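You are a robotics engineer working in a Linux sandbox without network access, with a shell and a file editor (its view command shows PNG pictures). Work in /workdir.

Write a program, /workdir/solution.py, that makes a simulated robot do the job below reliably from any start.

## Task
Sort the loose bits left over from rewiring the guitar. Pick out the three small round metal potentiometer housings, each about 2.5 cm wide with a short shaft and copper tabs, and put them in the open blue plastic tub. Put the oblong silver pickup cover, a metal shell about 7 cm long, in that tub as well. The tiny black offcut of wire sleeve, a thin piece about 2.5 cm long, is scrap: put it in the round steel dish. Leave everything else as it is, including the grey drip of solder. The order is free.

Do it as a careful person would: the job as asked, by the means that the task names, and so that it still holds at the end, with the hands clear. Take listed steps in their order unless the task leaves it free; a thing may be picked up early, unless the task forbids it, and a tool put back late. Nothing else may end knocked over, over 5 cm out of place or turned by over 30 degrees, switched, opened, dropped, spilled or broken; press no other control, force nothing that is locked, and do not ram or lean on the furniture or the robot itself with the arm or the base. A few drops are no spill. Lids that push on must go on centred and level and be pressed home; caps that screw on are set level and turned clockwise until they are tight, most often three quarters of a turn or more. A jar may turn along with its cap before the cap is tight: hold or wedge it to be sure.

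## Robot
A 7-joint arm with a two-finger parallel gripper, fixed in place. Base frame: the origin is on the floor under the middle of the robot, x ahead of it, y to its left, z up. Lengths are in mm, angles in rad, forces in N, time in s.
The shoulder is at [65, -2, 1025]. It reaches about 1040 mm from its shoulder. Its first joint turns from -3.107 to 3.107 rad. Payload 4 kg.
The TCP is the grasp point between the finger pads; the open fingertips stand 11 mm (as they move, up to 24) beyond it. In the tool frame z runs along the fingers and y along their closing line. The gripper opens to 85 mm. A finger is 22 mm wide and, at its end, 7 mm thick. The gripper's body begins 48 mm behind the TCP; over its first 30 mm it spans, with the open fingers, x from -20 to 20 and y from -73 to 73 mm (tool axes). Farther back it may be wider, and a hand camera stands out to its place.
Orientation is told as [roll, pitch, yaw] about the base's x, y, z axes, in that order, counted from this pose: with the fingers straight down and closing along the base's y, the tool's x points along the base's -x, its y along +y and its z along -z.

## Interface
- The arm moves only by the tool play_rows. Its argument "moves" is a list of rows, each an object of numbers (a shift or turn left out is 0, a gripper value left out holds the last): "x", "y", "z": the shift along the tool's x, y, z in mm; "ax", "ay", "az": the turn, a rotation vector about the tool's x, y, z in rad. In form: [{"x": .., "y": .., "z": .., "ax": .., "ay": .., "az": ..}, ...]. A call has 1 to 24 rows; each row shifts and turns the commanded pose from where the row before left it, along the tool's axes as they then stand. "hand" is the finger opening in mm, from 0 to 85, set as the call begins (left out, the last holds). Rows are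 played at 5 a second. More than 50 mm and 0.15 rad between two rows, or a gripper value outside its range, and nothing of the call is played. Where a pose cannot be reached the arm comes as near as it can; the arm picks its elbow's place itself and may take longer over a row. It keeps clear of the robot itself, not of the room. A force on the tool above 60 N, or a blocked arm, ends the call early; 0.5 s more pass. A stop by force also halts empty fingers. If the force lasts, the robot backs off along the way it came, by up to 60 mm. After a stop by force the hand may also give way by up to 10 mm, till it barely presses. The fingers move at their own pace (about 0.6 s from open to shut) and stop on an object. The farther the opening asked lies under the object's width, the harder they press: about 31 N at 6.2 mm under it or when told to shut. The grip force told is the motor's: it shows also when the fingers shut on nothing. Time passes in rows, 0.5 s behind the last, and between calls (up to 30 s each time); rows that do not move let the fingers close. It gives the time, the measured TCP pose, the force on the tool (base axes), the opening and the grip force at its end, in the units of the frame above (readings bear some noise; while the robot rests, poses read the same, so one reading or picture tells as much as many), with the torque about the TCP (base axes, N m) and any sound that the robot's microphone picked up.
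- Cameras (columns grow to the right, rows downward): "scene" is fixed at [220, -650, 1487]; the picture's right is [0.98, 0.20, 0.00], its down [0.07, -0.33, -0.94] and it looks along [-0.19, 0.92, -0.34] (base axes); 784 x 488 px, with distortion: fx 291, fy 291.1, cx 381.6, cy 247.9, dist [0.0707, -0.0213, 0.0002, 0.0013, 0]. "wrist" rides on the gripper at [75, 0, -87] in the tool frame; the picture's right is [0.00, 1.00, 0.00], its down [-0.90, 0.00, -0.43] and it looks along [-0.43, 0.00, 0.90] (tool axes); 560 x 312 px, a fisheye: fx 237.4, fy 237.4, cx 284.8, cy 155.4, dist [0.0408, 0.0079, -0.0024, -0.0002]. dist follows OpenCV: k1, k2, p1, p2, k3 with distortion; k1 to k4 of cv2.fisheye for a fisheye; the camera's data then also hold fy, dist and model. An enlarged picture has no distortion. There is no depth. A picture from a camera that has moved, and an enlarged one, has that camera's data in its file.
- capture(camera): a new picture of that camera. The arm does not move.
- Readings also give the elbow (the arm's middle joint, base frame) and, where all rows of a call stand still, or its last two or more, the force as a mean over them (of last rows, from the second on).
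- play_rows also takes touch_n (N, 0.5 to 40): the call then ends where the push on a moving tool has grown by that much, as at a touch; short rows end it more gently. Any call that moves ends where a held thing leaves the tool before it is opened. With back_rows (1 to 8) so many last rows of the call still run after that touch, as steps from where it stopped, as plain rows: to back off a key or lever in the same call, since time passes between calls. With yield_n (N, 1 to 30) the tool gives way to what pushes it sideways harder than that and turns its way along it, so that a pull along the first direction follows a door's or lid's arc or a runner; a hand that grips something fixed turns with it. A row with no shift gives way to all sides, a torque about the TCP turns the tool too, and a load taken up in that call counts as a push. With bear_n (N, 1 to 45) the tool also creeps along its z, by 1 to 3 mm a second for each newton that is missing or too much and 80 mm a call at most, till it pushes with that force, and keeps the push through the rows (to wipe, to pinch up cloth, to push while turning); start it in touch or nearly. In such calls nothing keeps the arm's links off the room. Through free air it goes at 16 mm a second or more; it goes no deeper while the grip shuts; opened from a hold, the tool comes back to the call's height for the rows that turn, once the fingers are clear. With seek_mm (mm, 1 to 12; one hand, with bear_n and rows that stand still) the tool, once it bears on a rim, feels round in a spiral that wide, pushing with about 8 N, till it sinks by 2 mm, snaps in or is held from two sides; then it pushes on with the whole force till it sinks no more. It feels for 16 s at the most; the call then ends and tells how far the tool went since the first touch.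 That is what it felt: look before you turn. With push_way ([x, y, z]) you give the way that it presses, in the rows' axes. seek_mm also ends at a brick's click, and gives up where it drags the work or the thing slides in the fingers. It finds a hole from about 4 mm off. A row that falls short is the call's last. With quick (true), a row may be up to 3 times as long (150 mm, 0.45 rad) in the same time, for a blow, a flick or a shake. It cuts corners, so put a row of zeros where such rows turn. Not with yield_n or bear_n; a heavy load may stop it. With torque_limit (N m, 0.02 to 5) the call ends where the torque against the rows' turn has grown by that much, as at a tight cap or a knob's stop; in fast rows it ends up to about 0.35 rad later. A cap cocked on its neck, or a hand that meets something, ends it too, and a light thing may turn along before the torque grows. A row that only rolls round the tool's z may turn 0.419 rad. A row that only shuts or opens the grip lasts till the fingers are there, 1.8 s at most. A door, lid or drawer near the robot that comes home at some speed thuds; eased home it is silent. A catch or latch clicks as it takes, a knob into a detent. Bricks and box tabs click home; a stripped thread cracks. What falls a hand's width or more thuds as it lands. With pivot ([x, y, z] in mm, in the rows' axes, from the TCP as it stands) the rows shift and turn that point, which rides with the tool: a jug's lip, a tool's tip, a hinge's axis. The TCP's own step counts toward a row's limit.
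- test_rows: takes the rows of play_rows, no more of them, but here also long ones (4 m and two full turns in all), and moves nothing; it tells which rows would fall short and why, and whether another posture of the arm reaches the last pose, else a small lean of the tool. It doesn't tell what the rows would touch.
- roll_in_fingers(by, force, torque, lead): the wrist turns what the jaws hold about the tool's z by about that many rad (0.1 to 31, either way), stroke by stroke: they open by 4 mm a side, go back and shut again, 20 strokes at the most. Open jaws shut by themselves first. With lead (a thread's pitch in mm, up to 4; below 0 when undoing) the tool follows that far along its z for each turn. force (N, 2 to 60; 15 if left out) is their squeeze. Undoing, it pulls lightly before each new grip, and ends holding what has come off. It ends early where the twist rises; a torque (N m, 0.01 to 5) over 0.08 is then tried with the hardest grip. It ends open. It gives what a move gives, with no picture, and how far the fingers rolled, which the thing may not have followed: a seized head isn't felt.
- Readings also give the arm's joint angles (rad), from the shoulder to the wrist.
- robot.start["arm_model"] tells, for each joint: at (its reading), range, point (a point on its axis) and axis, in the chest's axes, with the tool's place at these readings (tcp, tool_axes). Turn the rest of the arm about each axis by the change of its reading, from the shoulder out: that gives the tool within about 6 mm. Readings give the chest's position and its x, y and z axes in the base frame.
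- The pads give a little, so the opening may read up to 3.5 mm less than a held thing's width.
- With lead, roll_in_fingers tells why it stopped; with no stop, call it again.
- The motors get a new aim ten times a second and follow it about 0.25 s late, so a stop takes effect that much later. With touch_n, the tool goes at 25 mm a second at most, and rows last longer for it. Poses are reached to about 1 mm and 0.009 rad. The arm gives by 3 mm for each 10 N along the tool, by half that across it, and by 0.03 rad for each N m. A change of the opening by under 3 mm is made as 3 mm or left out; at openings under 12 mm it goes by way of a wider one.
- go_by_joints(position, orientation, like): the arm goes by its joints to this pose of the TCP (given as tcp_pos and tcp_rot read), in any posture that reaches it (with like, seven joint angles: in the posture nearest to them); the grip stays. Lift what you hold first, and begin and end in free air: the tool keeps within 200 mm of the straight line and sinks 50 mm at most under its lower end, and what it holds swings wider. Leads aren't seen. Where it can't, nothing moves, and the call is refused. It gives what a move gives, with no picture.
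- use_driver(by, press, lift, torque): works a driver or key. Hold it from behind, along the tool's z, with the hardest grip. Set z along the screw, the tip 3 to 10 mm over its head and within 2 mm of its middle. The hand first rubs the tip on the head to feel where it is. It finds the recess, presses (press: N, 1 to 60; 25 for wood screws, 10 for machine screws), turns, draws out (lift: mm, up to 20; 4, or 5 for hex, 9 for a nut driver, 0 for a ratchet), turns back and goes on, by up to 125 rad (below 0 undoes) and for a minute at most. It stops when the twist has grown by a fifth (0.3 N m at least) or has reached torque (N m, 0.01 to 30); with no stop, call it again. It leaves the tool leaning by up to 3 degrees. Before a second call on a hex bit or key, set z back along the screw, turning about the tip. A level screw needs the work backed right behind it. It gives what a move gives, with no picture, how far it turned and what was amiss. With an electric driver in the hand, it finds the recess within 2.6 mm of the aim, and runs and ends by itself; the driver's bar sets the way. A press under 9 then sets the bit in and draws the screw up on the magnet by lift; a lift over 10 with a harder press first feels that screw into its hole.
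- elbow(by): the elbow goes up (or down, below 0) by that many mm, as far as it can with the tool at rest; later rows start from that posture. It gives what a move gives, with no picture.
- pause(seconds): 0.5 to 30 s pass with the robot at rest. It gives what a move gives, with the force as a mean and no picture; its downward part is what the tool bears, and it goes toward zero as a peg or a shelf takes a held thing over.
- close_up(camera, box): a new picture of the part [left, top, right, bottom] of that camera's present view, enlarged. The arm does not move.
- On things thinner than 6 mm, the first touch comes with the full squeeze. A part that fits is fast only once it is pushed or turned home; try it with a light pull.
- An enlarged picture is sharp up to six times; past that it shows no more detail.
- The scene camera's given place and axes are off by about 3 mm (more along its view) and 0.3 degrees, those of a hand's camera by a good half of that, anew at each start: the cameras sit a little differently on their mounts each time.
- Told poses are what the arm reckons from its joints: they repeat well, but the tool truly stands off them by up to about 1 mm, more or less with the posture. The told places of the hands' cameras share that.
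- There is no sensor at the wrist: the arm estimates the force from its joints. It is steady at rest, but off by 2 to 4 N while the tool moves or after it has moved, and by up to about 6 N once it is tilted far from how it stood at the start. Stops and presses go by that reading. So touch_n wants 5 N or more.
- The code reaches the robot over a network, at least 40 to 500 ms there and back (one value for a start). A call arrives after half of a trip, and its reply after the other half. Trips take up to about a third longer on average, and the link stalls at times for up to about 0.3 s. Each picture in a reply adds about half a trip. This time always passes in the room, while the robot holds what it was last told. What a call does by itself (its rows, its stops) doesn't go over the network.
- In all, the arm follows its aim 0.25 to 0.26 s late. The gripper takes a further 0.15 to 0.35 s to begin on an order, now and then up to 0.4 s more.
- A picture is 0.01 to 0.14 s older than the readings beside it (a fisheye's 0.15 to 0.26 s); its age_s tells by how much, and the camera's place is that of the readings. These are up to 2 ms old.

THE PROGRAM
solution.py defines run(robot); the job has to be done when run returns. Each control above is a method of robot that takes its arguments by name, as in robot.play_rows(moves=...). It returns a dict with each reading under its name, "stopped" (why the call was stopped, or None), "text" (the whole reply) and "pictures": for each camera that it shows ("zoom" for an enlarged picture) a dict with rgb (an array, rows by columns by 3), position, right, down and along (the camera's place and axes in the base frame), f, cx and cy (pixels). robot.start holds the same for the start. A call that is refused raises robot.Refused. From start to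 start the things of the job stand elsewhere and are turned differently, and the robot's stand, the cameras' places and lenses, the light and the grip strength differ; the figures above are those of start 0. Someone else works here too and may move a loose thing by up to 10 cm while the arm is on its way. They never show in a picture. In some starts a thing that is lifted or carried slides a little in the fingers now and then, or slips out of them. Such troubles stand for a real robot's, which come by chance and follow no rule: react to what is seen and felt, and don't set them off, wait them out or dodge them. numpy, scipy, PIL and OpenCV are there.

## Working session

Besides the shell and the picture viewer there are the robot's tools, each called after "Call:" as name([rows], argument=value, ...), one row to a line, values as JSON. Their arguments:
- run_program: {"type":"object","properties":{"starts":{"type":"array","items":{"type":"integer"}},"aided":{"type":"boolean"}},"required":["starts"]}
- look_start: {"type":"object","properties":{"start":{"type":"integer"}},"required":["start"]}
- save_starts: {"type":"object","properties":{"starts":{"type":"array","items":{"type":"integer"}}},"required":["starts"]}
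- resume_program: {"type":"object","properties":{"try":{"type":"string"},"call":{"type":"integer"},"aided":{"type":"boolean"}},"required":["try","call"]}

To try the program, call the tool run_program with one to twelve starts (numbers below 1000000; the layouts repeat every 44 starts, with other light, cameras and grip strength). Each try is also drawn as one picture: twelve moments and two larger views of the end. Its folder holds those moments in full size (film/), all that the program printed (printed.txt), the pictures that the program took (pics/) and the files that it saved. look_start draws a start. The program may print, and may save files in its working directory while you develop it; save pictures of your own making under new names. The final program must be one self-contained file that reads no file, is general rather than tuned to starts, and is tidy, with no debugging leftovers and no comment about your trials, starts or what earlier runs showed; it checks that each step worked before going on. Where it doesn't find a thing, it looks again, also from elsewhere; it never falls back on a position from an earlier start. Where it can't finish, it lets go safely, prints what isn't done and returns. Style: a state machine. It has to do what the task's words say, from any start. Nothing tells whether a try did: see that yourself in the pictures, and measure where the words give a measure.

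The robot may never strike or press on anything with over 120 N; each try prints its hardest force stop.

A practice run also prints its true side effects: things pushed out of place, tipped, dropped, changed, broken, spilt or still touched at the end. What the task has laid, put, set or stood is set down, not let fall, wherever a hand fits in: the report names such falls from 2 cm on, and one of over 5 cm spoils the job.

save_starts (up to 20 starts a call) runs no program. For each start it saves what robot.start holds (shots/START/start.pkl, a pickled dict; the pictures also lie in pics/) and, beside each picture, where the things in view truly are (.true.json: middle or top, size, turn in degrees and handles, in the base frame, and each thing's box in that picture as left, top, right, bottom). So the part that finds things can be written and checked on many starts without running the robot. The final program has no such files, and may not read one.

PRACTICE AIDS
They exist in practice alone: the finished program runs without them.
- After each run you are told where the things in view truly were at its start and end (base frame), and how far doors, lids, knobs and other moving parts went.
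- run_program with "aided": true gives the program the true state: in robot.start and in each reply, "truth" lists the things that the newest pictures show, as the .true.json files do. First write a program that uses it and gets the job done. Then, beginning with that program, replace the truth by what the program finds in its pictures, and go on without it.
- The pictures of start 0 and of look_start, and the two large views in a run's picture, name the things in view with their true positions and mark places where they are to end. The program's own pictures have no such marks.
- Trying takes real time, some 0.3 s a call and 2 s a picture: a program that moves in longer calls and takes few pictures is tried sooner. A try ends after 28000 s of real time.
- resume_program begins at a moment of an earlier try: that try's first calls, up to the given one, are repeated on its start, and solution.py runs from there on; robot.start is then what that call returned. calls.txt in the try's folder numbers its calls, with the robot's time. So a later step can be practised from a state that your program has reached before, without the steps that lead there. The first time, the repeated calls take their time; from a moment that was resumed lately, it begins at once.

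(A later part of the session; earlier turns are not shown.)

```bash
cd /workdir && cat parts/10_head.py parts/20_view.py parts/40_arm.py
```

```text
"""Sorts the loose bits on the bench: three pots and the pickup cover go in the
blue tub, the sleeve offcut goes in the steel dish.

Lengths are in mm, angles in rad. All seeing is done with the wrist camera:
whatever does not have the colour of the bench's cloth is a thing.
"""
from dataclasses import dataclass, field
from itertools import pairwise, product, starmap

import cv2
import numpy as np
from scipy import ndimage
from scipy.spatial import cKDTree
from scipy.spatial.transform import Rotation


@dataclass(frozen=True)
class Kind:
    name: str
    count: int
    home: str
    length: float
    width: float
    top: float      # height of the face that shows from above
    area: float     # as seen from above


POT = Kind("potentiometer housing", 3, "tub", 23.5, 23.5, 10, 450)
COVER = Kind("pickup cover", 1, "tub", 66, 29, 14, 1800)
OFFCUT = Kind("sleeve offcut", 1, "dish", 22, 4, 2, 85)
KINDS = (COVER, POT, OFFCUT)

UP = np.array([0.0, 0.0, 1.0])
TOOL_DOWN = np.diag([-1.0, 1.0, -1.0])
CAMERA_TILT = 0.445


def heading(angle):
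    return np.array([np.cos(angle), np.sin(angle)])


def level_axes(angle):
    return np.array([heading(angle), heading(angle + np.pi / 2)])


def bearing(vector):
    return float(np.arctan2(vector[1], vector[0]))


def wrap(angle, period=2 * np.pi):
    return (angle + period / 2) % period - period / 2


def disc(diameter):
    size = int(round(diameter)) | 1
    return cv2.getStructuringElement(cv2.MORPH_ELLIPSE, (size, size))


# ---------------------------------------------------------------- the hand
#
# A pose is six numbers: the TCP's place, the hand's yaw (not wrapped, so that it tells how
# the wrist is wound) and its lean, the level vector by which the fingers point off plumb.

def pose_of(place, yaw, lean=(0, 0)):
    return np.array([*place, yaw, *lean], float)


def axes_of(poses):
    poses = np.asarray(poses)
    zero = np.zeros(poses.shape[:-1])
    lean = Rotation.from_rotvec(np.stack([poses[..., 5], -poses[..., 4], zero], -1))
    yaw = Rotation.from_rotvec(np.stack([zero, zero, poses[..., 3]], -1))
    return (lean * yaw).as_matrix() @ TOOL_DOWN


def to_base(poses, points):
    """Points of the tool frame in the base frame, for one pose or for each of many."""
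    return np.asarray(poses)[..., None, :3] + points @ np.swapaxes(axes_of(poses), -1, -2)


def drawn_back(poses, distance):
    moved = np.array(poses, float)
    moved[..., :3] -= distance * axes_of(poses)[..., 2]
    return moved


def shifted(pose, shift):
    return pose + np.array([*shift, 0, 0, 0])


def interpolate(waypoints, step, turn=0.14):
    """Poses along straight legs, no farther apart than `step` and `turn`."""
    poses = [waypoints[0]]
    for a, b in pairwise(waypoints):
        change = b - a
        parts = max(np.linalg.norm(change[:3]) / step, (abs(change[3]) + np.linalg.norm(change[4:])) / turn)
        poses += list(np.linspace(a, b, int(np.ceil(parts)) + 1)[1:])
    return np.array(poses)


def tip_reach(opening):
    """How far the fingertips stand beyond the TCP; they swing on an arc."""
    sine = 0.644 - (85 - opening) / 114.3
    return 11 + 57.15 * (np.sqrt(1 - sine ** 2) - 0.765)


def finger_parts(opening):
    """The parts of both fingers, each as (half width in x, four corners in y and z)."""
    h, e = opening / 2, tip_reach(opening)
    joint = -66 - 0.3 * opening
    one = [(11, [(h, e), (h + 7, e), (h + 7, e - 40), (h, e - 40)]),
           (10, [(h + 7, e - 5), (h + 15, e - 6), (h + 15, e - 40), (h + 7, e - 40)]),
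           (14, [(h + 15, e - 39), (h + 33, e - 46), (h + 33, e - 58), (h + 15, e - 58)]),
           (18, [(h + 33, e - 48), (70, joint), (52, joint - 8), (h + 18, e - 56)]),
           (19, [(h, e - 42), (h + 15, e - 42), (22, -80), (5, -80)])]
    return [(half, np.array(corners, float) * [side, 1]) for half, corners in one for side in (-1, 1)]


def part_points(half, corners, spacing):
    """Points that fill a part given as by finger_parts."""
    def steps(length):
        return np.linspace(0, 1, int(np.ceil(length / spacing)) + 1)
    a, b, c, d = corners
    x, s, t = (g.reshape(-1, 1) for g in np.meshgrid(
        steps(2 * half), steps(np.linalg.norm(b - a)), steps(np.linalg.norm(d - a))))
    return np.hstack([(2 * x - 1) * half, (a + (b - a) * s) * (1 - t) + (d + (c - d) * s) * t])


PALM = (20, np.array([(-20, -48), (20, -48), (43, -85), (-43, -85)], float))


def box_points(low, high, spacing):
    axes = [np.linspace(a, b, int(np.ceil((b - a) / spacing)) + 1) for a, b in zip(low, high)]
    return np.stack(np.meshgrid(*axes), -1).reshape(-1, 3)


def hand_points(opening, spacing=14):
    """The shape of fingers, palm, cameras and wrist as points in the tool frame."""
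    points = [part_points(*part, spacing) for part in finger_parts(opening) + [PALM]]
    for low, high in (((50, -14, -125), (97, 14, -86)), ((36, -51, -165), (78, 51, -143)),
                      ((-55, -18, -124), (-31, 18, -85))):
        points.append(box_points(low, high, 2 * spacing))
    ring = [(*(42 * heading(a)), z) for a in np.arange(8) * np.pi / 4 for z in range(-350, -90, 25)]
    return np.vstack(points + [ring])


# ---------------------------------------------------------------- pictures

class Grid:
    """A square patch of a level plane; rows run along y, columns along x."""

    def __init__(self, middle, half, cell):
        self.cell = cell
        self.origin = np.asarray(middle, float) - half
        self.size = int(2 * half / cell) + 1
        steps = np.arange(self.size) * cell
        self.xy = np.stack(np.meshgrid(steps, steps), -1) + self.origin

    def place(self, pixel):
        return self.origin + np.asarray(pixel, float) * self.cell

    def read(self, layer, xy):
        index = np.clip(np.rint((xy - self.origin) / self.cell).astype(int), 0, self.size - 1)
        return layer[index[..., 1], index[..., 0]]


def project(camera, points):
    """The pixels of points in the base frame; far off the picture for those behind the lens."""
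    axes = np.array([camera["right"], camera["down"], camera["along"]], float)
    local = (np.asarray(points, float) - camera["position"]) @ axes.T
    side, depth = local[..., :2], local[..., 2:]
    if camera.get("model") == "fisheye":
        radius = np.maximum(np.linalg.norm(side, axis=-1, keepdims=True), 1e-9)
        angle = np.arctan2(radius, depth)
        scale = angle * np.polyval([*camera["dist"][::-1], 1], angle ** 2) / radius
    else:
        scale = 1 / np.maximum(depth, 1e-3)
    pixels = side * scale * camera["f"] + [camera["cx"], camera["cy"]]
    return np.where(depth > 5, pixels, -1e5).astype(np.float32)


class View:
    """A wrist picture, with its colours told relative to those of the cloth."""

    def __init__(self, picture, pose, opening, cloth=None, load=None):
        self.picture = picture
        self.eye = np.asarray(picture["position"], float)
        rgb = cv2.GaussianBlur(picture["rgb"].astype(np.float32), (0, 0), 0.8)
        red, green, blue = np.log(rgb + 6).transpose(2, 0, 1)
        warm, tint, light = red - blue, green - (red + blue) / 2, np.log(rgb.mean(2) + 6)
        self.valid = self._free_of_hand(pose, opening, load)
        self.cloth = cloth if cloth is not None else self._commonest(warm[self.valid & (light > 4)])
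        plain = self.valid & (abs(warm - self.cloth) < 0.08) & (light > 3.7)
        if plain.mean() < 0.02:
            plain = self.valid
        else:
            self.cloth = float(np.median(warm[plain]))
        self.warm = warm - self.cloth
        self.tint = tint - np.median(tint[plain])
        self.light = light - self._local_mean(light, plain)
        # 0 on the cloth, over 1 on a thing
        self.odd = np.maximum.reduce([-self.warm / 0.14, self.warm / 0.4, abs(self.tint) / 0.09,
                                      -self.light / 0.55, self.light / 0.5]).astype(np.float32)

    @staticmethod
    def _commonest(values):
        counts, edges = np.histogram(values, np.arange(-0.3, 1.0, 0.01))
        return float(edges[np.argmax(ndimage.gaussian_filter1d(counts.astype(float), 2))] + 0.005)

    @staticmethod
    def _local_mean(layer, where):
        def smooth(image):
            return cv2.blur(cv2.blur(image.astype(np.float32), (41, 41)), (41, 41))
        return (smooth(layer * where) + 0.01 * np.median(layer[where])) / (smooth(where) + 0.01)

    def _free_of_hand(self, pose, opening, load):
        rows, columns = self.picture["rgb"].shape[:2]
        hidden = np.zeros((rows, columns), np.uint8)
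        parts = [part_points(*part, 10) for part in finger_parts(opening) + [PALM]]
        for points in parts + ([load.points] if load else []):
            pixels = self.project(to_base(pose, points))
            pixels = np.clip(pixels[pixels[:, 0] > -1e4], -4000, 4000).astype(np.int32)
            if len(pixels) > 2:
                cv2.fillConvexPoly(hidden, cv2.convexHull(pixels), 1)
        hidden = cv2.dilate(hidden, disc(self.picture["f"] * 0.04))
        if self.picture.get("model") == "fisheye":
            v, u = np.ogrid[:rows, :columns]
            hidden[np.hypot(u - self.picture["cx"], v - self.picture["cy"]) > 1.1 * self.picture["f"]] = 1
        return hidden == 0

    def project(self, points):
        return project(self.picture, points)

    def lay(self, grid, z, *layers):
        """Layers of the picture as they lie on the plane at height z; first, where it is seen."""
        pixels = self.project(np.dstack([grid.xy, np.full(grid.xy.shape[:2], z)]))
        laid = [cv2.remap(np.float32(layer), pixels, None, cv2.INTER_LINEAR) for layer in (self.valid, *layers)]
        return [laid[0] > 0.99] + laid[1:]

    def aim(self, z):
        """Where the middle of the picture falls on the plane at height z."""
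        rows, columns = self.picture["rgb"].shape[:2]
        offset = (np.array([columns, rows]) / 2 - [self.picture["cx"], self.picture["cy"]]) / self.picture["f"]
        ray = np.array([*offset, 1]) @ np.array([self.picture[axis] for axis in ("right", "down", "along")])
        return (self.eye + ray * (z - self.eye[2]) / ray[2])[:2]


# ---------------------------------------------------------------- the arm

class Arm:
    """Moves the hand through poses and takes pictures with it.

    A lead hangs from the ceiling between the robot and the tub, so the arm works with its
    elbow swung out to the right and bows round it.
    """
    UPPER_ARM, FOREARM, HAND = 421, 314, 310
    SWIVEL = 1.3                # of the elbow about the line from shoulder to wrist, from upright
    HOME = pose_of((450, 100, 1060), -2.889, CAMERA_TILT * heading(0.253))
    HOME_JOINTS = [-1.204, 0.379, -1.829, 1.953, 0.641, 0.923, -0.611]

    def __init__(self, robot):
        self.robot, self.readings, self.yaw = robot, robot.start, 0.0
        self.load = self.cloth = None
        self.shoulder = np.array([*robot.start["arm_model"]["point"][0][:2], 0]) + robot.start["chest position"]
        self.camera = robot.start["pictures"]["wrist"]
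        axes = axes_of(self.pose)
        self.mount = {name: np.asarray(self.camera[name]) @ axes for name in ("right", "down", "along")}
        self.eye = (self.camera["position"] - self.pose[:3]) @ axes

    @property
    def pose(self):
        axes = Rotation.from_euler("xyz", self.readings["tcp_rot"]).as_matrix() @ TOOL_DOWN
        lean = np.arccos(np.clip(-axes[2, 2], -1, 1)) * heading(bearing(axes[:2, 2]))
        upright = axes_of(pose_of((0, 0, 0), 0, lean)).T @ axes
        yaw = self.yaw + wrap(-bearing(upright[:2, 0]) - self.yaw)
        return pose_of(self.readings["tcp_pos"], yaw, lean)

    @property
    def opening(self):
        return float(np.clip(self.readings["finger_gap"], 0, 85))

    @property
    def lost_load(self):
        return self.load is not None and self.opening < 1.5

    def azimuth(self, xy):
        return bearing(np.asarray(xy) - self.shoulder[:2])

    def posture(self, poses):
        """Where elbow and wrist are at these poses, and how far the wrist is bent and rolled."""
        axes = axes_of(poses)
        wrist = poses[..., :3] - self.HAND * axes[..., 2]
        stretch = np.linalg.norm(wrist - self.shoulder, axis=-1, keepdims=True)
        along = (wrist - self.shoulder) / stretch
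        right = np.cross(along, UP)
        right /= np.linalg.norm(right, axis=-1, keepdims=True)
        foot = (stretch ** 2 + self.UPPER_ARM ** 2 - self.FOREARM ** 2) / (2 * stretch)
        bow = np.sqrt(np.maximum(self.UPPER_ARM ** 2 - foot ** 2, 0))
        elbow = (self.shoulder + foot * along
                 + bow * (np.cos(self.SWIVEL) * np.cross(right, along) + np.sin(self.SWIVEL) * right))
        forearm = wrist - elbow
        x, y, z = np.einsum("...i,...ij->j...", forearm, axes)
        wound = np.pi + poses[..., 3] - np.arctan2(forearm[..., 1], forearm[..., 0])
        return elbow, wrist, np.arctan2(np.hypot(x, y), z), wound + wrap(np.arctan2(y, x) - wound)

    @staticmethod
    def _rows(poses):
        axes = axes_of(poses)
        shifts = np.einsum("nij,ni->nj", axes[:-1], np.diff(poses[:, :3], axis=0))
        turns = Rotation.from_matrix(np.swapaxes(axes[:-1], 1, 2) @ axes[1:]).as_rotvec()
        return [dict(zip(("x", "y", "z", "ax", "ay", "az"), row)) for row in np.hstack([shifts, turns]).tolist()]

    def follow(self, waypoints, step=40, **options):
        """Goes through the waypoints; tells whether the hand got to the last one."""
        poses = interpolate([self.pose, *waypoints], step)[1:]
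        for first in range(0, len(poses), 20):
            chunk = poses[first:first + 20]
            rows = self._rows(interpolate([self.pose, *chunk], 49, 0.149))
            self.readings = self.robot.play_rows(moves=rows + [{}], **options)
            self.yaw = chunk[:, 3].mean()
            error = self.pose - chunk[-1]
            if self.readings["stopped"] or np.linalg.norm(error[:3]) > 5 or np.linalg.norm(error[3:]) > 0.05:
                if "touch_n" not in options or self.lost_load: log("STOP", str(self.readings["stopped"])[:60], self.pose.round(2), error.round(2), self.readings["wrist_force"], self.readings["joint angles"])  # DBG
                return False
        return True

    def travel(self, waypoints, **options):
        """Follows a long way in legs: the elbow drifts as the hand moves, and is swung back between them."""
        poses = interpolate([self.pose, *waypoints], 30, 0.1)
        steps = np.diff(poses, axis=0)
        _, wrist, bend, _ = self.posture(poses)
        stretching = abs(np.diff(np.linalg.norm(wrist - self.shoulder, axis=1))) / np.clip(bend[1:], 0.3, 1.5)
        drift = np.cumsum(np.linalg.norm(steps[:, :3], axis=1) / 1500 + stretching / 400 + abs(steps[:, 3]) / 5
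                          + 1.2 * np.linalg.norm(steps[:, 4:], axis=1))
        for leg in np.split(poses[1:], np.flatnonzero(np.diff(drift // 0.35)) + 1):
            if not self.swing_elbow() or self.lost_load or not self.follow(leg, 45, **options):
                return False
            TRACK.append((self.pose, self.readings["joint angles"], self.readings["elbow"], self.posture(self.pose)))  # DBG
        return self.swing_elbow() and not self.lost_load

    def swing_elbow(self):
        """Brings the elbow back to its place. One that has drifted over the top is fetched by way of home."""
        for _ in range(3):
            wanted, wrist, _, _ = self.posture(self.pose)
            right = np.cross(wrist - self.shoulder, UP)
            if (self.readings["elbow"] - self.shoulder) @ right < 0.15 * (wanted - self.shoulder) @ right:
                log("FAILED ELBOW", self.pose.round(2), self.readings["joint angles"])  # DBG
                self.follow([shifted(self.pose, (self.HOME[2] - self.pose[2]) * UP)])
                self.go_home()
                return False
            off = wanted[2] - self.readings["elbow"][2]
            if abs(off) < 25:
                break
            self.readings = self.robot.elbow(by=float(off))
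            log("elbow", round(off), round((self.posture(self.pose)[0] - self.readings["elbow"])[2]))  # DBG
        return True

    def touch_down(self, pose, doubt):
        """Sinks through a pose till something is felt; tells how far over the pose that was, or None."""
        if self.follow([shifted(pose, (doubt + 4) * UP)], 20, touch_n=10):
            if self.follow([shifted(pose, -(doubt + 8) * UP)], 1.5, touch_n=6):
                log("NO TOUCH")  # DBG
                return None
        log("touch", (self.pose - pose).round(2), self.readings["wrist_force"], str(self.readings["stopped"])[:50])  # DBG
        return self.pose[2] - pose[2]

    def set_fingers(self, opening):
        self.readings = self.robot.play_rows(moves=[{}] * 5, hand=float(opening))

    def pass_lead(self):
        """Draws in a hand that may stand beside or beyond the lead, and swings it past on the robot's side.
        The camera is turned outward first, where it can't hook the lead."""
        arc = [(*(self.shoulder[:2] + 180 * heading(a)), 1100) for a in np.linspace(self.azimuth(self.pose[:2]), 0.3, 4)]
        return self.follow([pose_of(place, self.azimuth(place[:2]) - np.pi) for place in (self.pose[:3], *arc)])

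    def go_home(self):
        """Takes the working posture."""
        angles = Rotation.from_matrix(axes_of(self.HOME) @ TOOL_DOWN).as_euler("xyz")
        try:
            self.readings = self.robot.go_by_joints(
                position=self.HOME[:3].tolist(), orientation=angles.tolist(), like=self.HOME_JOINTS)
        except self.robot.Refused:
            log("FAILED HOME")  # DBG
            self.follow([shifted(self.pose, 0.6 * (self.HOME[:3] - self.pose[:3]) + 30 * UP)])      # for another try
            return False
        self.yaw = self.HOME[3]
        return not self.readings["stopped"]

    def camera_down(self, xy, facing):
        """The pose over xy, clear of all on the bench, in which the camera looks straight down."""
        return pose_of((*xy, self.HOME[2]), facing - np.pi, CAMERA_TILT * heading(facing))

    def look(self, box=None):
        if box is None:
            picture = self.robot.capture(camera="wrist")["pictures"]["wrist"]
        else:
            picture = self.robot.close_up(camera="wrist", box=box)["pictures"]["zoom"]
        view = View(picture, self.pose, self.opening, self.cloth, self.load)
        record(picture, self.pose, self.opening, self.cloth)  # DBG
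        if self.cloth is None:
            self.cloth = view.cloth
        return view

    def look_at(self, point, half):
        """An enlarged picture of what lies within about `half` of a point."""
        axes = axes_of(self.pose)
        camera = dict(self.camera, position=self.pose[:3] + axes @ self.eye,
                      **{name: axes @ axis for name, axis in self.mount.items()})
        rows, columns = camera["rgb"].shape[:2]
        reach = int(min(camera["f"] * np.arctan2(half, np.linalg.norm(point - camera["position"])), rows / 2 - 1))
        u, v = np.clip(project(camera, point), reach, [columns - reach, rows - reach]).astype(int).tolist()
        return self.look([u - reach, v - reach, u + reach, v + reach])
```

```bash
cd /workdir && cat parts/60_job.py; diff <(cat built.py) runs/017_start641436/solution.py
```

```text
# ---------------------------------------------------------------- the job

# Where the hand stops to look over the bench, as (x, y, the way that the camera faces).
SURVEY = ((485, 100, 0.25), (630, 40, 0.1), (780, 100, 0.15), (740, 280, 0.4), (560, 250, 0.5), (455, 420, 1.5))
SEARCH = ((520, 260, 0.6), (680, 200, 0.3), (760, -20, 0), (600, -60, -0.1), (470, 130, 0.3),
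          (620, 400, 0.9), (460, 520, 1.3), (380, 400, 1.6))
SURVEY_BOX = [160, 0, 410, 250]
STEREO_STEP = 45
LOOKOUT_HEIGHT = 410
MOUNTED = 15                # a look-alike this far over the bench is part of something else
MOST_TRIES = 10             # at taking a bit, for each bit that is wanted


class Job:
    """The state machine: each state is a method that returns the next state, or None at the end."""

    def __init__(self, robot):
        self.arm = Arm(robot)
        self.vessels = {
            "tub": Vessel("tub", length=150, width=100, corner=20, height=45, taper=3, floor=4),
            "dish": Vessel("dish", length=150, width=150, corner=75, height=42, taper=18, floor=14),
        }
        self.level = self.planner = None
        self.level_doubt = 11                       # till the bench has been felt
        self.hints = {kind: [] for kind in KINDS}   # places where bits are thought to lie
        self.upsets = {kind: [] for kind in KINDS}  # places where a bit may have tumbled
        self.brought = dict.fromkeys(KINDS, 0)      # let go in or over their vessel
        self.stacked = dict.fromkeys(KINDS, 0)      # of these, set on top of others
        self.sorted = dict.fromkeys(KINDS, 0)       # and seen to lie there
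        self.tries = dict.fromkeys(KINDS, 0)
        self.searches = dict.fromkeys(KINDS, 0)
        self.failed_grasps, self.blocked_spots = [], []
        self.kind = self.bit = self.grasp = self.spot = None
        self.preparations = self.misses = 0
        self.fell_near_vessel = self.reviewed = False

    # ---- helpers

    @property
    def vessel(self):
        return self.vessels[self.kind.home]

    def go(self, goals, opening=None):
        """Goes to the first of some poses to which there is a path; tells its index, or None."""
        options = {} if opening is None else {"hand": float(opening)}
        for index, goal in enumerate(goals):
            paths = self.planner.paths(goal, max(opening or 0, self.arm.opening))
            if paths:
                return index if self.arm.travel(paths[0], **options) else None
        log("NO PATH")  # DBG
        return None

    def upset_near(self, bit):
        return any(np.linalg.norm(bit.xy - place) < 150 for place in self.upsets[bit.kind])

    def sightings(self, view, kind, middle, half):
        """The bits of a kind that a view shows outside the vessels; odd shapes only where one may have tumbled."""
        return [bit for bit in find_bits(view, kind, self.level, middle, half)
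                if all(vessel.beyond_rim(bit.xy) > -10 for vessel in self.vessels.values())
                and (bit.misfit < 1.2 or self.upset_near(bit))]

    def loose_bits(self, views, kind, middle=None):
        """The bits that the views show lying on the bench and not mounted on something, the surest first."""
        found, groups = [], []
        for view in views:
            found += self.sightings(view, kind, *((view.aim(self.level), 300) if middle is None else (middle, 150)))
        for bit in sorted(found, key=lambda bit: bit.misfit):
            group = next((group for group in groups if np.linalg.norm(group[0].xy - bit.xy) < 12), None)
            if group:
                group.append(bit)
                group[0].confirmed = True
            else:
                groups.append([bit])
        groups.sort(key=lambda group: -sum(2 - bit.misfit for bit in group))
        log("seen", kind.name[:6], [(g[0].xy.round(1).tolist(), [round(s.misfit, 1) for s in g], round(height_error(g, self.level))) for g in groups])  # DBG
        return [group[0] for group in groups
                if height_error(group, self.level) < MOUNTED and len(self.failures_at(group[0])) < 6]

    def failures_at(self, bit):
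        return [grasp for grasp in self.failed_grasps if np.linalg.norm(grasp.bit.xy - bit.xy) < 15]

    def locate(self, vessel, views):
        """Finds a vessel in the given views, or else in new ones from other places."""
        for stop in (*SEARCH, None):
            fits = [RimFit(view, vessel, self.level, view.eye[:2], 300).search() for view in views]
            fits = [fit for fit in fits if fit]
            if fits:
                _, vessel.xy, vessel.angle = max(fits, key=lambda fit: fit[0])
                log(vessel.name, round(_, 2), vessel.xy.round(), round(vessel.angle, 2), self.level)  # DBG
                return True
            if stop:
                self.arm.travel([self.arm.camera_down(stop[:2], stop[2])])
                views = [self.arm.look()]
        return False

    def track(self, vessel, view):
        """Finds a vessel anew near its last place; tells how far its rim has moved, or None if unseen."""
        rim = RimFit(view, vessel, self.level, vessel.xy, 130)
        fit = rim.search() or rim.refine(vessel.xy, vessel.angle)
        log("track", vessel.name, fit and (round(fit[0], 2), fit[1].round(), round(fit[2], 2)))  # DBG
        if fit is None:
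            return None
        shift, turn = np.linalg.norm(fit[1] - vessel.xy), wrap(fit[2] - vessel.angle, np.pi)
        vessel.xy, vessel.angle = fit[1], vessel.angle + turn
        return shift + abs(turn) * vessel.length / 2

    def count_in(self, vessel):
        """Looks into a vessel from above and notes what is sorted."""
        vessel.contents = []
        for height in (300, LOOKOUT_HEIGHT, 300):
            self.go(self.planner.lookouts(vessel.xy, height)[:10], 85)
            moved = self.track(vessel, self.arm.look())
            if moved is not None and moved < 30:
                view = self.arm.look_at(np.append(vessel.xy, self.level + vessel.height), 100)
                vessel.contents = find_contents(view, vessel, self.level)
                break
        for kind, count in vessel.tally(self.brought).items():
            self.sorted[kind] = min(count + self.stacked[kind], self.brought[kind])
        log("contents", [(p.mean(0).round().tolist(), len(p)) for p in vessel.contents], list(self.sorted.values()))  # DBG

    def failed_pick(self):
        """Backs out of a grasp that didn't take, to look at the bit again."""
        arm, grasp = self.arm, self.grasp
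        log("FAILED PICK")  # DBG
        arm.set_fingers(grasp.opening)
        arm.follow([shifted(arm.pose, 10 * UP), drawn_back(grasp.pose, APPROACH)], 20)
        self.failed_grasps.append(grasp)
        self.upsets[self.kind].append(self.bit.xy)
        self.hints[self.kind].insert(0, self.bit.xy)
        return self.choose

    # ---- states

    def prepare(self):
        """Takes the working posture, with the hand open."""
        self.preparations += 1
        if self.preparations > 4:
            print("The bench could not be surveyed.")
            return self.report
        arm = self.arm
        if arm.azimuth(arm.pose[:2]) > 0.7:
            arm.set_fingers(20)
            arm.pass_lead()
        if not arm.go_home():
            return self.prepare
        arm.set_fingers(85)
        return self.survey

    def survey(self):
        """Finds the bench's height, what stands on it, the vessels and the bits."""
        arm, pairs, zooms = self.arm, [], []
        for *xy, facing in SURVEY:
            if arm.travel([arm.camera_down(xy, facing)]):
                second = arm.look()
                if arm.follow([shifted(arm.pose, (-STEREO_STEP, 0, 0))]):
                    pairs.append((arm.look(), second))
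                    zooms.append(arm.look(SURVEY_BOX))
        levels = [level for level in starmap(bench_level, pairwise(zooms)) if level is not None]
        if len(levels) < 2:
            log("FAILED SURVEY")  # DBG
            return self.prepare
        self.level = float(np.median(levels))
        for vessel in self.vessels.values():
            if not self.locate(vessel, [view for pair in pairs for view in pair]):
                print(f"The {vessel.name} was not found.")
                return self.report
        room = Room(self.level)
        for pair in pairs:
            room.add(*pair)
        room.settle(self.vessels.values())
        self.planner = Planner(arm, room, self.vessels)
        for kind in KINDS:
            self.hints[kind] = [bit.xy for bit in self.loose_bits(zooms, kind)]
        return self.choose

    def choose(self):
        """Turns to the next kind that is short: where it was seen, or else to a search."""
        wanted = [kind for kind in KINDS
                  if self.sorted[kind] < kind.count and self.tries[kind] < MOST_TRIES * kind.count]
        for kind in wanted:
            if self.hints[kind]:
                self.kind = kind
                return self.inspect
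        for kind in wanted:
            if self.searches[kind] < 2:
                self.kind = kind
                return self.search
        return self.park if self.reviewed else self.review

    def search(self):
        """Looks over the bench again, from other places, for a kind that is short."""
        arm, views = self.arm, []
        for *xy, facing in SEARCH if self.searches[self.kind] == 0 else SURVEY:
            self.go([arm.camera_down(xy, facing)], 85)
            views.append(arm.look(SURVEY_BOX))
        self.searches[self.kind] += 1
        self.hints[self.kind] = [bit.xy for bit in self.loose_bits(views, self.kind)]
        return self.choose

    def inspect(self):
        """Looks down, from two places, on where a bit should lie."""
        arm, kind = self.arm, self.kind
        place = self.hints[kind].pop(0)
        self.go(self.planner.lookouts(place, LOOKOUT_HEIGHT)[:10], 85)
        views = [arm.look_at(np.append(place, self.level), 150)]
        self.go(self.planner.side_steps(place))
        views.append(arm.look_at(np.append(place, self.level), 150))
        for vessel in self.vessels.values():
            if vessel.beyond_rim(place) < 50:
                self.track(vessel, arm.look())
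        found = [bit for bit in self.loose_bits(views, kind, place)
                 if bit.confirmed or bit.misfit < 0.4 or self.upset_near(bit)]
        fell_near_vessel, self.fell_near_vessel = self.fell_near_vessel, False
        if not found:
            self.brought[kind] += fell_near_vessel
            return self.take_stock if fell_near_vessel else self.choose
        self.bit = min(found, key=lambda s: s.misfit + np.linalg.norm(s.xy - place) / 100)
        hints = self.hints[kind] + [s.xy for s in found]
        self.hints[kind] = [xy for index, xy in enumerate(hints)
                            if all(np.linalg.norm(xy - other) > 15 for other in [self.bit.xy, *hints[:index]])]
        return self.approach

    def approach(self):
        """Brings the open fingers up to the bit and takes a last, close look at it."""
        arm, bit = self.arm, self.bit
        self.tries[bit.kind] += 1
        failed = self.failures_at(bit)
        grasps = self.planner.grasps(bit, failed)[:40:8]
        index = self.go([drawn_back(grasp.pose, APPROACH) for grasp in grasps], grasps[0].opening) if grasps else None
        if index is None:
            return self.choose
        self.grasp = grasp = grasps[index]
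        log("grasp", bit.xy.round(1), grasp.pose.round(2), grasp.pitch, grasp.opening)  # DBG
        view = arm.look_at(np.append(bit.xy, self.level), 70)
        near = [s for s in self.sightings(view, bit.kind, bit.xy, 70) if np.linalg.norm(s.xy - bit.xy) < 8]
        log("near", [(s.xy.round(1).tolist(), round(s.misfit, 2)) for s in near])  # DBG
        if near:
            grasp.pose[:2] += near[0].xy - bit.xy
            self.bit = grasp.bit = near[0]
        elif not failed:
            log("FAILED LOOK")  # DBG
            self.failed_grasps.append(grasp)
            self.hints[bit.kind].insert(0, bit.xy)
            return self.choose
        elif bit.misfit > 0.8 or not bit.confirmed:
            log("FAILED LOOK twice")  # DBG
            return self.choose
        return self.pick

    def pick(self):
        """Feels for the bench with the fingertips, shuts them on the bit and lifts it."""
        arm, grasp = self.arm, self.grasp
        if abs(arm.opening - grasp.opening) > 3:
            arm.set_fingers(grasp.opening)
        clear = arm.follow([drawn_back(grasp.pose, 25)], 20, touch_n=10)
        early = arm.touch_down(grasp.pose, self.level_doubt) if clear else None
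        if early is None or early > self.level_doubt + 1.5 * len(self.failures_at(self.bit)):
            return self.failed_pick()
        rise = early + 0.5 + tip_reach(grasp.width) - tip_reach(grasp.opening)
        arm.follow([shifted(grasp.pose, rise * UP)])
        arm.set_fingers(0)
        log("shut", arm.readings["finger_gap"], arm.readings["gripper_force"], arm.readings["wrist_force"], (arm.pose - grasp.pose).round(1))  # DBG
        if not max(self.kind.top - 3, 2) < arm.opening < 1.33 * grasp.width:
            return self.failed_pick()
        self.level = self.planner.level = self.level + early
        self.level_doubt = 3
        arm.load = Load(grasp, arm.pose, arm.opening, self.level)
        self.misses, self.blocked_spots = 0, []
        raised = shifted(arm.pose, 10 * UP)
        arm.follow([raised, drawn_back(raised, 35)], 15)
        return self.carry

    def carry(self):
        """Takes the load over the middle of its vessel, and makes sure that the vessel is still there."""
        arm, vessel = self.arm, self.vessel
        if arm.lost_load:
            return self.recover
        self.misses += 1
        if self.misses > 6:
            return self.put_back
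        more = sum(kind.count - self.sorted[kind] for kind in KINDS if kind.home == vessel.name) > 1
        spots = self.planner.set_downs(arm.load, vessel, more, self.blocked_spots)[:150:30]
        lift = vessel.height + RIM_MARGIN - vessel.floor
        index = self.go([pose_of((*vessel.xy, spot[2] + lift), spot[3], spot[4:]) for spot in spots])
        if index is None:
            return self.carry
        was, over = vessel.xy, arm.pose
        moved = self.track(vessel, arm.look())
        for height, ahead in ((330, 110), (LOOKOUT_HEIGHT, 190), (LOOKOUT_HEIGHT, 30)):
            if moved is None:       # it has gone, or the hand hides it
                self.go(self.planner.lookouts(vessel.xy, height, ahead)[:10])
                moved = self.track(vessel, arm.look())
        if moved is None or moved > 10 or self.go([over]) is None:
            return self.carry
        self.spot = shifted(spots[index], (*(vessel.xy - was), 0))
        log("spot", self.spot.round(2), arm.opening)  # DBG
        return self.set_down

    def set_down(self):
        """Lowers the load till it stands on the vessel's floor, and lets go."""
        arm, vessel = self.arm, self.vessel
        above = shifted(self.spot, (vessel.height + RIM_MARGIN - vessel.floor) * UP)
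        early = arm.touch_down(self.spot, 6) if arm.travel([above]) else None
        if arm.lost_load:
            return self.recover
        allowed = 16 if len(self.blocked_spots) < 2 else 26     # in a full vessel, on top of the rest
        if early is None or early > allowed or not RimFit(arm.look(), vessel, self.level, vessel.xy, 0).holds():
            log("FAILED SET-DOWN", early)  # DBG
            self.blocked_spots.append(self.spot)
            arm.follow([shifted(arm.pose, (above[2] - arm.pose[2]) * UP)], 15)
            return self.carry
        arm.follow([shifted(arm.pose, 0.7 * UP)])
        opening, arm.load = arm.load.release_opening, None
        arm.set_fingers(opening)
        arm.follow([shifted(above, 15 * UP)], 15)
        self.brought[self.kind] += 1
        self.stacked[self.kind] += bool(early > 7 and vessel.contents)
        return self.take_stock

    def take_stock(self):
        """Checks that the bit lies in its vessel; if not, it is looked for round about."""
        self.count_in(self.vessel)
        self.reviewed = False
        if self.sorted[self.kind] < self.brought[self.kind]:
            self.hints[self.kind].append(self.vessel.xy)
            self.upsets[self.kind].append(self.vessel.xy)
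        return self.choose

    def recover(self):
        """The load has slipped out: it is looked for where it fell, and then in its vessel."""
        arm = self.arm
        arm.load = None
        place = arm.pose[:2]
        log("SLIP", arm.pose.round(1))  # DBG
        if self.vessel.beyond_rim(place) < 10:
            arm.follow([shifted(arm.pose, max(self.level + 100 - arm.pose[2], 0) * UP)], 20)
        self.hints[self.kind].insert(0, place)
        self.upsets[self.kind].append(place)
        self.fell_near_vessel = self.vessel.beyond_rim(place) < 80
        return self.inspect

    def put_back(self):
        """The load can't be placed: it is set down where it was taken, for another try later."""
        arm, load = self.arm, self.arm.load
        self.go([shifted(load.taken_at, 45 * UP)])
        arm.touch_down(pose_of((*arm.pose[:2], load.taken_at[2]), arm.pose[3], arm.pose[4:]), 6)
        arm.load = None
        arm.set_fingers(load.release_opening)
        arm.follow([shifted(arm.pose, 60 * UP)], 20)
        self.hints[load.kind].append(load.taken_at[:2])
        self.tries[load.kind] += MOST_TRIES // 2
        return self.choose

    def review(self):
        """A last look into the tub and the dish."""
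        for vessel in self.vessels.values():
            self.count_in(vessel)
        self.reviewed = True
        return self.choose

    def park(self):
        self.go([self.arm.HOME], 85)
        return self.report

    def after_refusal(self, state):
        """The state that ends the job safely from here."""
        self.tries = {kind: MOST_TRIES * kind.count for kind in KINDS}
        self.reviewed = True
        if self.planner is None or state in (self.put_back, self.park):
            return self.report
        return self.put_back if self.arm.load else self.park

    def report(self):
        for kind in KINDS:
            if self.sorted[kind] < kind.count:
                print(f"Not done: {kind.count - self.sorted[kind]} of {kind.count} {kind.name}(s) "
                      f"not seen in the {kind.home}.")
        if all(self.sorted[kind] == kind.count for kind in KINDS):
            print("Done: the pots and the cover are in the tub, the offcut is in the dish.")
        return None


def run(robot):
    np.set_printoptions(suppress=True, linewidth=200, legacy="1.25")  # DBG
    job = Job(robot)
    state = job.prepare
    while state:
        STATE[0] = state.__name__  # DBG
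        log("==", state.__name__, job.arm.readings["clock"], len(RECORDS))  # DBG
        try:
            state = state()
        except robot.Refused as refusal:
            print(f"The robot refused a call: {refusal}")
            state = job.after_refusal(state)
676,681d675
<     def pass_lead(self):
<         """Draws in a hand that may stand beside or beyond the lead, and swings it past on the robot's side.
<         The camera is turned outward first, where it can't hook the lead."""
<         arc = [(*(self.shoulder[:2] + 180 * heading(a)), 1100) for a in np.linspace(self.azimuth(self.pose[:2]), 0.3, 4)]
<         return self.follow([pose_of(place, self.azimuth(place[:2]) - np.pi) for place in (self.pose[:3], *arc)])
< 
683c677,681
<         """Takes the working posture."""
---
>         """Takes the working posture. A hand that stands beyond the lead is drawn in before it swings across."""
>         azimuth = self.azimuth(self.pose[:2])
>         if azimuth > 0.7 and self.pose[2] > self.HOME[2] - 60:
>             self.follow([pose_of((*(self.shoulder[:2] + 190 * heading(a)), 1100), min(self.yaw, a - 0.8))
>                          for a in np.linspace(azimuth, 0.3, 4)])
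1119c1117
<         """Takes the working posture, with the hand open."""
---
>         """Opens the hand and takes the working posture."""
1124,1131c1122,1123
<         arm = self.arm
<         if arm.azimuth(arm.pose[:2]) > 0.7:
<             arm.set_fingers(20)
<             arm.pass_lead()
<         if not arm.go_home():
<             return self.prepare
<         arm.set_fingers(85)
<         return self.survey
---
>         self.arm.set_fingers(85)
>         return self.survey if self.arm.go_home() else self.prepare
```

```bash
cd /workdir && cat parts/50_plan.py
```

```text
# ---------------------------------------------------------------- planning

APPROACH = 65               # length of the straight way in to a grasp
SIDE_STEP = 80              # between two looks at a bit
RIM_MARGIN = 13             # by which a load clears a vessel's rim
BARRED = 1000               # the cost of what can't be done


def lack(have, want):
    """0 where there is as much as wanted, 1 where there is none, and more below that."""
    return np.maximum(1 - have / want, 0) ** 2


def cheapest_first(options, limit=BARRED):
    return [option for cost, option in sorted(options, key=lambda pair: pair[0]) if cost < limit]


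@dataclass(frozen=True)
class Way:
    """A way to lay the fingers on a bit."""
    turn: float         # of the closing line, from square across the bit
    width: float        # that is held
    face: float         # length of the flat side that a pad meets
    further: float      # opening that is needed beyond the width
    cost: float


WAYS = {
    POT: [Way(turn, POT.width, 0, 13 * (np.sin(turn) > 0.6), 4 * np.sin(turn) ** 2)
          for turn in np.arange(12) * np.pi / 12],
    COVER: [Way(turn, COVER.width, COVER.length, 26 * abs(turn), 60 * turn ** 2)
            for turn in (0, -0.15, 0.15, -0.3, 0.3)] + [Way(np.pi / 2, COVER.length, COVER.width, 0, 25)],
    OFFCUT: [Way(turn, OFFCUT.width, OFFCUT.length, OFFCUT.length * abs(turn), 15 * turn ** 2)
             for turn in (0, -0.2, 0.2, -0.4, 0.4)] + [Way(np.pi / 2, OFFCUT.length, 0, 0, 5)],
}
# Places in the tub, along and across from its middle, that leave room for the last bit.
SLOTS = {COVER: (38, 0), POT: (44, 22)}


@dataclass
class Grasp:
    bit: Sighting
    pose: np.ndarray    # with the open fingertips on the bench
    pitch: float
    width: float
    opening: float


class Load:
    """A bit in the fingers, as points in the tool frame."""

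    def __init__(self, grasp, pose, opening, floor):
        bit, self.kind, self.pitch, self.taken_at = grasp.bit, grasp.bit.kind, grasp.pitch, pose
        self.release_opening = max(opening + 7, 14)
        if self.kind is POT:
            turns = np.arange(16) * np.pi / 8
            outline = heading(turns).T * (12 + 6 * (np.cos(turns) > 0.8))[:, None] @ level_axes(bit.angle)
        else:
            half = np.array([self.kind.length, self.kind.width, 0]) / 2
            squared = bit.angle + wrap(pose[3] - bit.angle, np.pi / 2)      # by the pads, as they shut
            outline = box_points(-half, half, 8)[:, :2] @ level_axes(squared)
        outline += bit.xy
        points = np.vstack([np.column_stack([outline, np.full(len(outline), floor + z)]) for z in (0, self.kind.top)])
        self.points = (points - pose[:3]) @ axes_of(pose)


class Planner:
    """Chooses viewpoints, grasps, set-downs and paths that are within reach and keep arm and hand clear."""

    def __init__(self, arm, room, vessels):
        self.arm, self.room, self.vessels, self.level = arm, room, vessels, room.level
        self.lead = (arm.shoulder[:2] + vessels["tub"].xy) / 2

    def strain(self, poses):
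        """The cost of the arm's posture: near the end of a joint's range, or near the hanging lead."""
        elbow, wrist, bend, roll = self.arm.posture(poses)
        stretch = np.linalg.norm(wrist - self.arm.shoulder, axis=-1)
        cost = 0
        for margin, wanted in ((727 - stretch, 30), (stretch - 280, 80), (1.93 - bend, 0.2), (bend - 0.35, 0.6),
                               (2.7 - abs(roll), 0.4)):
            cost += 3 * lack(margin, wanted) + BARRED * (margin < 0)
        joints = [self.arm.shoulder, elbow, wrist, poses[..., :3]]
        links = np.concatenate([np.linspace(a, b, 8) for a, b in pairwise(joints)])
        return cost + 30 * lack(np.linalg.norm(links[..., :2] - self.lead, axis=-1).min(0) - 60, 70)

    def crowding(self, points):
        """The cost of a hand at these points. Tall things get a wide berth: thin parts don't show."""
        wanted = np.interp(points[..., 2] - self.level, (110, 170), (25, 90))
        cost = 40 * lack(self.room.clearance(points) - 4, wanted).max(-1)
        for vessel in self.vessels.values():
            clearance = vessel.clearance(points, self.level).min(-1)
            cost += 30 * lack(clearance, 10) + 100 * lack(clearance, 3)
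        return cost + 20 * lack(np.linalg.norm(points[..., :2] - self.lead, axis=-1).min(-1), 60)

    def stances(self, xy, closing, pitches, rolls=(0,)):
        """Poses at the origin that close along a direction, both ways round, with their pitch and roll."""
        unwound = self.arm.azimuth(xy) - 2.4
        for side in (-1, 1):
            yaw = unwound + wrap(closing + side * np.pi / 2 - unwound)
            for pitch in pitches:
                for roll in rolls:
                    yield pose_of((0, 0, 0), yaw, np.array([-pitch, roll]) @ level_axes(yaw)), pitch, roll

    def lookouts(self, xy, height, ahead=0):
        """Poses that have a place about so far below and ahead of the camera, the best first."""
        now, hand, options = self.arm.pose, hand_points(85, 25), []
        inward = -heading(self.arm.azimuth(xy))
        for closing in np.arange(8) * np.pi / 8:
            for stance, _, _ in self.stances(xy, closing, (CAMERA_TILT,)):
                for short in (0, 40, 80, 130, 200):
                    eye = np.append(xy + short * inward + ahead * heading(stance[3]), self.level + height)
                    pose = shifted(stance, eye - to_base(stance, self.arm.eye[None])[0])
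                    cost = (self.strain(pose) + self.crowding(to_base(pose, hand)) + short / 30
                            + 0.5 * abs(pose[3] - now[3]) + 2 * np.linalg.norm(pose[4:] - now[4:]))
                    options.append((cost, pose))
        return cheapest_first(options)

    def side_steps(self, xy):
        """Poses a step aside for a second look at a place, the best first: away from a vessel beside it."""
        now, hand, options = self.arm.pose, hand_points(85, 25), []
        for angle in np.arange(8) * np.pi / 4:
            step = SIDE_STEP * heading(angle)
            pose = shifted(now, (*step, 0))
            screened = sum(lack(vessel.beyond_rim(xy + step), 120) for vessel in self.vessels.values())
            aside = np.linalg.norm(to_base(pose, self.arm.eye[None])[0, :2] - xy) / 100
            options.append((self.strain(pose) + self.crowding(to_base(pose, hand)) + 3 * screened + aside, pose))
        return cheapest_first(options)

    def grasps(self, bit, failed):
        """Ways to take a bit, the best first. Ways like those that have failed come late."""
        kind = bit.kind
        grid, room_around = self._room_around(bit)
        pitches, rolls = np.arange(-3, 8) * 0.125, (0, -0.08, 0.08, -0.16, 0.16) if kind is COVER else (0,)
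        options = []
        for off_centre, way, spare in product((0, 0.5, -0.5, 1, -1), WAYS[kind], (13, 8)):
            closing, opening = bit.angle + np.pi / 2 + way.turn, way.width + way.further + spare
            least = (way.cost + 5 * off_centre ** 2 + 0.4 * (13 - spare)
                     + sum(8 * np.cos(closing - other.pose[3] - np.pi / 2) ** 2 for other in failed))
            if options and least > min(cost for cost, _ in options) + 1:
                continue
            poses, pitch, roll = map(np.array, zip(*self.stances(bit.xy, closing, pitches, rolls)))
            contact, span = self._contact(poses, kind, opening)
            poses[:, :3] = np.array([*bit.xy, self.level]) - contact
            play = np.minimum(0.3 * (span + way.face), 12)
            poses[:, :2] += np.outer(off_centre * play, heading(closing + np.pi / 2))
            swept = to_base(poses, np.vstack([part_points(*part, 4) for gap in (opening, way.width)
                                              for part in finger_parts(gap)[:4]]))
            around = np.where(swept[..., 2] < self.level + 22, grid.read(room_around, swept[..., :2]), 99).min(-1)
            way_in = np.vstack([hand_points(opening) - back * UP for back in (0, 7, 35, APPROACH)])
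            cost = (least + 8 * pitch ** 2 + 300 * roll ** 2 + 8 * np.maximum(abs(CAMERA_TILT - pitch) - 0.3, 0)
                    + 30 * lack(around, 7) + self.crowding(to_base(poses, way_in))
                    + self.strain(poses) + self.strain(drawn_back(poses, APPROACH)))
            options += [(c, Grasp(bit, p, t, way.width, opening)) for c, p, t in zip(cost, poses, pitch)]
        log("grasp cost", round(min(c for c, _ in options), 1), len(options))  # DBG
        return cheapest_first(options, 200)

    @staticmethod
    def _contact(poses, kind, opening):
        """The part of the pads that meets the bit: its middle from the TCP, at the height of the
        fingers' lowest corner, and its length."""
        tip = tip_reach(opening)
        origin = np.hstack([np.zeros((len(poses), 3)), poses[:, 3:]])
        points = box_points((-11, 0, tip - 20), (11, 0, tip), 1)
        pad = to_base(origin, points)
        meets = pad[..., 2] < pad[..., 2].min(1, keepdims=True) + max(kind.top - 2, 3)
        contact = (pad * meets[..., None]).sum(1) / meets.sum(1, keepdims=True)
        half = opening / 2 + 7
        contact[:, 2] = to_base(origin, box_points((-11, -half, tip), (11, half, tip), 200))[..., 2].min(1)
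        return contact, np.array([np.ptp(points[part, 0]) for part in meets])

    def _room_around(self, bit):
        """A map of how far each spot near a bit is from other things on the bench."""
        grid = Grid(bit.xy, 90, 1)
        seen, odd = bit.view.lay(grid, self.level + 4, bit.view.odd)
        own = np.zeros(seen.shape, np.uint8)
        cv2.fillConvexPoly(own, cv2.convexHull(np.int32(np.rint(bit.outline - grid.origin))), 1)
        if bit.kind is POT:
            own[np.linalg.norm(grid.xy - bit.xy - 13 * heading(bit.angle), axis=-1) < 7] = 1
        others = seen & (odd > 1) & (cv2.dilate(own, disc(9)) == 0)
        others = cv2.morphologyEx(np.uint8(others), cv2.MORPH_OPEN, np.ones((2, 2), np.uint8)) > 0
        if not others.any():
            return grid, np.full(seen.shape, 99.0)
        return grid, ndimage.distance_transform_edt(~others) - ndimage.distance_transform_edt(others)

    def set_downs(self, load, vessel, more_to_come, blocked):
        """Poses that stand the load on the vessel's floor and leave room for what is to come, the best first."""
        axes = level_axes(vessel.angle)
        spots = Grid((0, 0), 54, 3).xy.reshape(-1, 2)
        if more_to_come:
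            spot_cost = 0.7 * np.linalg.norm(abs(spots) - SLOTS[load.kind], axis=1)
        else:
            spot_cost = np.zeros(len(spots))
        spots = spots @ axes + vessel.xy
        for pose in blocked:
            spot_cost += 40 * lack(np.linalg.norm(spots - pose[:2], axis=1), 30)
        grid, room_around = vessel.room_inside()
        inside = vessel.beyond_rim(spots) < -load.kind.width / 2 - 8
        spot_cost += 60 * lack(grid.read(room_around, spots), min(load.kind.width / 2, 12)) + BARRED * ~inside
        hand = hand_points(load.release_opening, 11)
        hand = np.vstack([hand[hand[:, 2] > -130], load.points])
        floor, now = self.level + vessel.floor, self.arm.pose
        pitches = sorted({load.pitch, load.pitch - 0.25 * np.sign(load.pitch), 0, 0.25})
        options, best = [], BARRED / 2
        for closing in vessel.angle + np.arange(12) * np.pi / 12:
            for stance, pitch, roll in self.stances(vessel.xy, closing, pitches, (0, -0.18, 0.18)):
                shape, carried = to_base(stance, hand), to_base(stance, load.points)
                lowest = shape[:, 2].min()
                cost = (spot_cost + 0.6 * np.ptp(load.points[:, 0]) * (pitch - load.pitch) ** 2 + 50 * roll ** 2
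                        + 0.3 * abs(stance[3] - now[3]) + 4 * max(abs(CAMERA_TILT - pitch) - 0.45, 0)
                        + 0.2 * more_to_come * np.ptp(carried[:, :2] @ axes[0]))
                worth = cost < best + 3
                if not worth.any():
                    continue
                places = np.column_stack([spots, np.full(len(spots), floor)])[worth] - [*carried.mean(0)[:2], lowest]
                poses = np.hstack([places, np.tile(stance[3:], (len(places), 1))])
                # A knuckle that comes down on the rim only ends the descent a little early.
                points = places[:, None] + shape[shape[:, 2] < lowest + vessel.height + 10] + 3 * UP
                walls = vessel.clearance(points, self.level, hollow=True).min(-1)
                gaps = grid.read(room_around, places[:, None, :2] + shape[shape[:, 2] < lowest + 20, :2])
                cost = (cost[worth] + 30 * lack(walls, 6.5) + 2 * lack(walls, 50) + BARRED * (walls < 2)
                        + 20 * lack(gaps.min(-1), 6) + 100 * (gaps < 2).mean(-1)
                        + self.strain(poses) + self.strain(shifted(poses, vessel.height * UP)))
                best = min(best, cost.min())
                options += zip(cost, poses)
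        log("set-down cost", round(best, 1))  # DBG
        return cheapest_first(options)

    def paths(self, goal, opening):
        """Lists of waypoints from here to a pose, the best first. A load is carried low."""
        start, load = self.arm.pose, self.arm.load
        hand = hand_points(opening, 25)
        if load:
            hand = np.vstack([hand, load.points[::5]])
        options = []
        for waypoints in self._routes(start, goal):
            poses = interpolate([start, *waypoints], 30, 0.25)[1:]
            if not len(poses):
                return [waypoints]
            cost = self.strain(poses).max() + np.linalg.norm(np.diff(poses[:, :3], axis=0), axis=1).sum() / 150
            if cost >= BARRED:
                continue
            points = to_base(poses, hand)
            crowding = self.crowding(points) + 40 * lack(points[..., 2].min(-1) - self.level, 30)
            cost += crowding.max() + crowding.sum() / 5
            if load:
                cost += max(poses[:, 2].max() - max(start[2], goal[2]), 0) / 10
                cost += sum(20 * lack(vessel.beyond_rim(poses[:, :2]).min(), 50)
                            for vessel in self.vessels.values() if vessel.name != load.kind.home)
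            options.append((cost, waypoints))
        if options: log("path cost", round(min(c for c, _ in options), 1), [w.round(1).tolist() for w in min(options, key=lambda o: o[0])[1]])  # DBG
        return cheapest_first(options)

    @staticmethod
    def _routes(start, goal):
        yield [goal]
        top = max(start[2], goal[2])
        for z, dx, dy, share in product((top, top + 60, top + 160), (-140, -70, 0, 70), (-80, 0, 80), (0, 0.5, 1)):
            via = start + share * (goal - start)
            via[:3] = *((start[:2] + goal[:2]) / 2 + (dx, dy)), z
            yield [via, goal]
            if start[2] < z - 5:
                yield [shifted(start, min(z - start[2], 60) * UP), via, goal]
```

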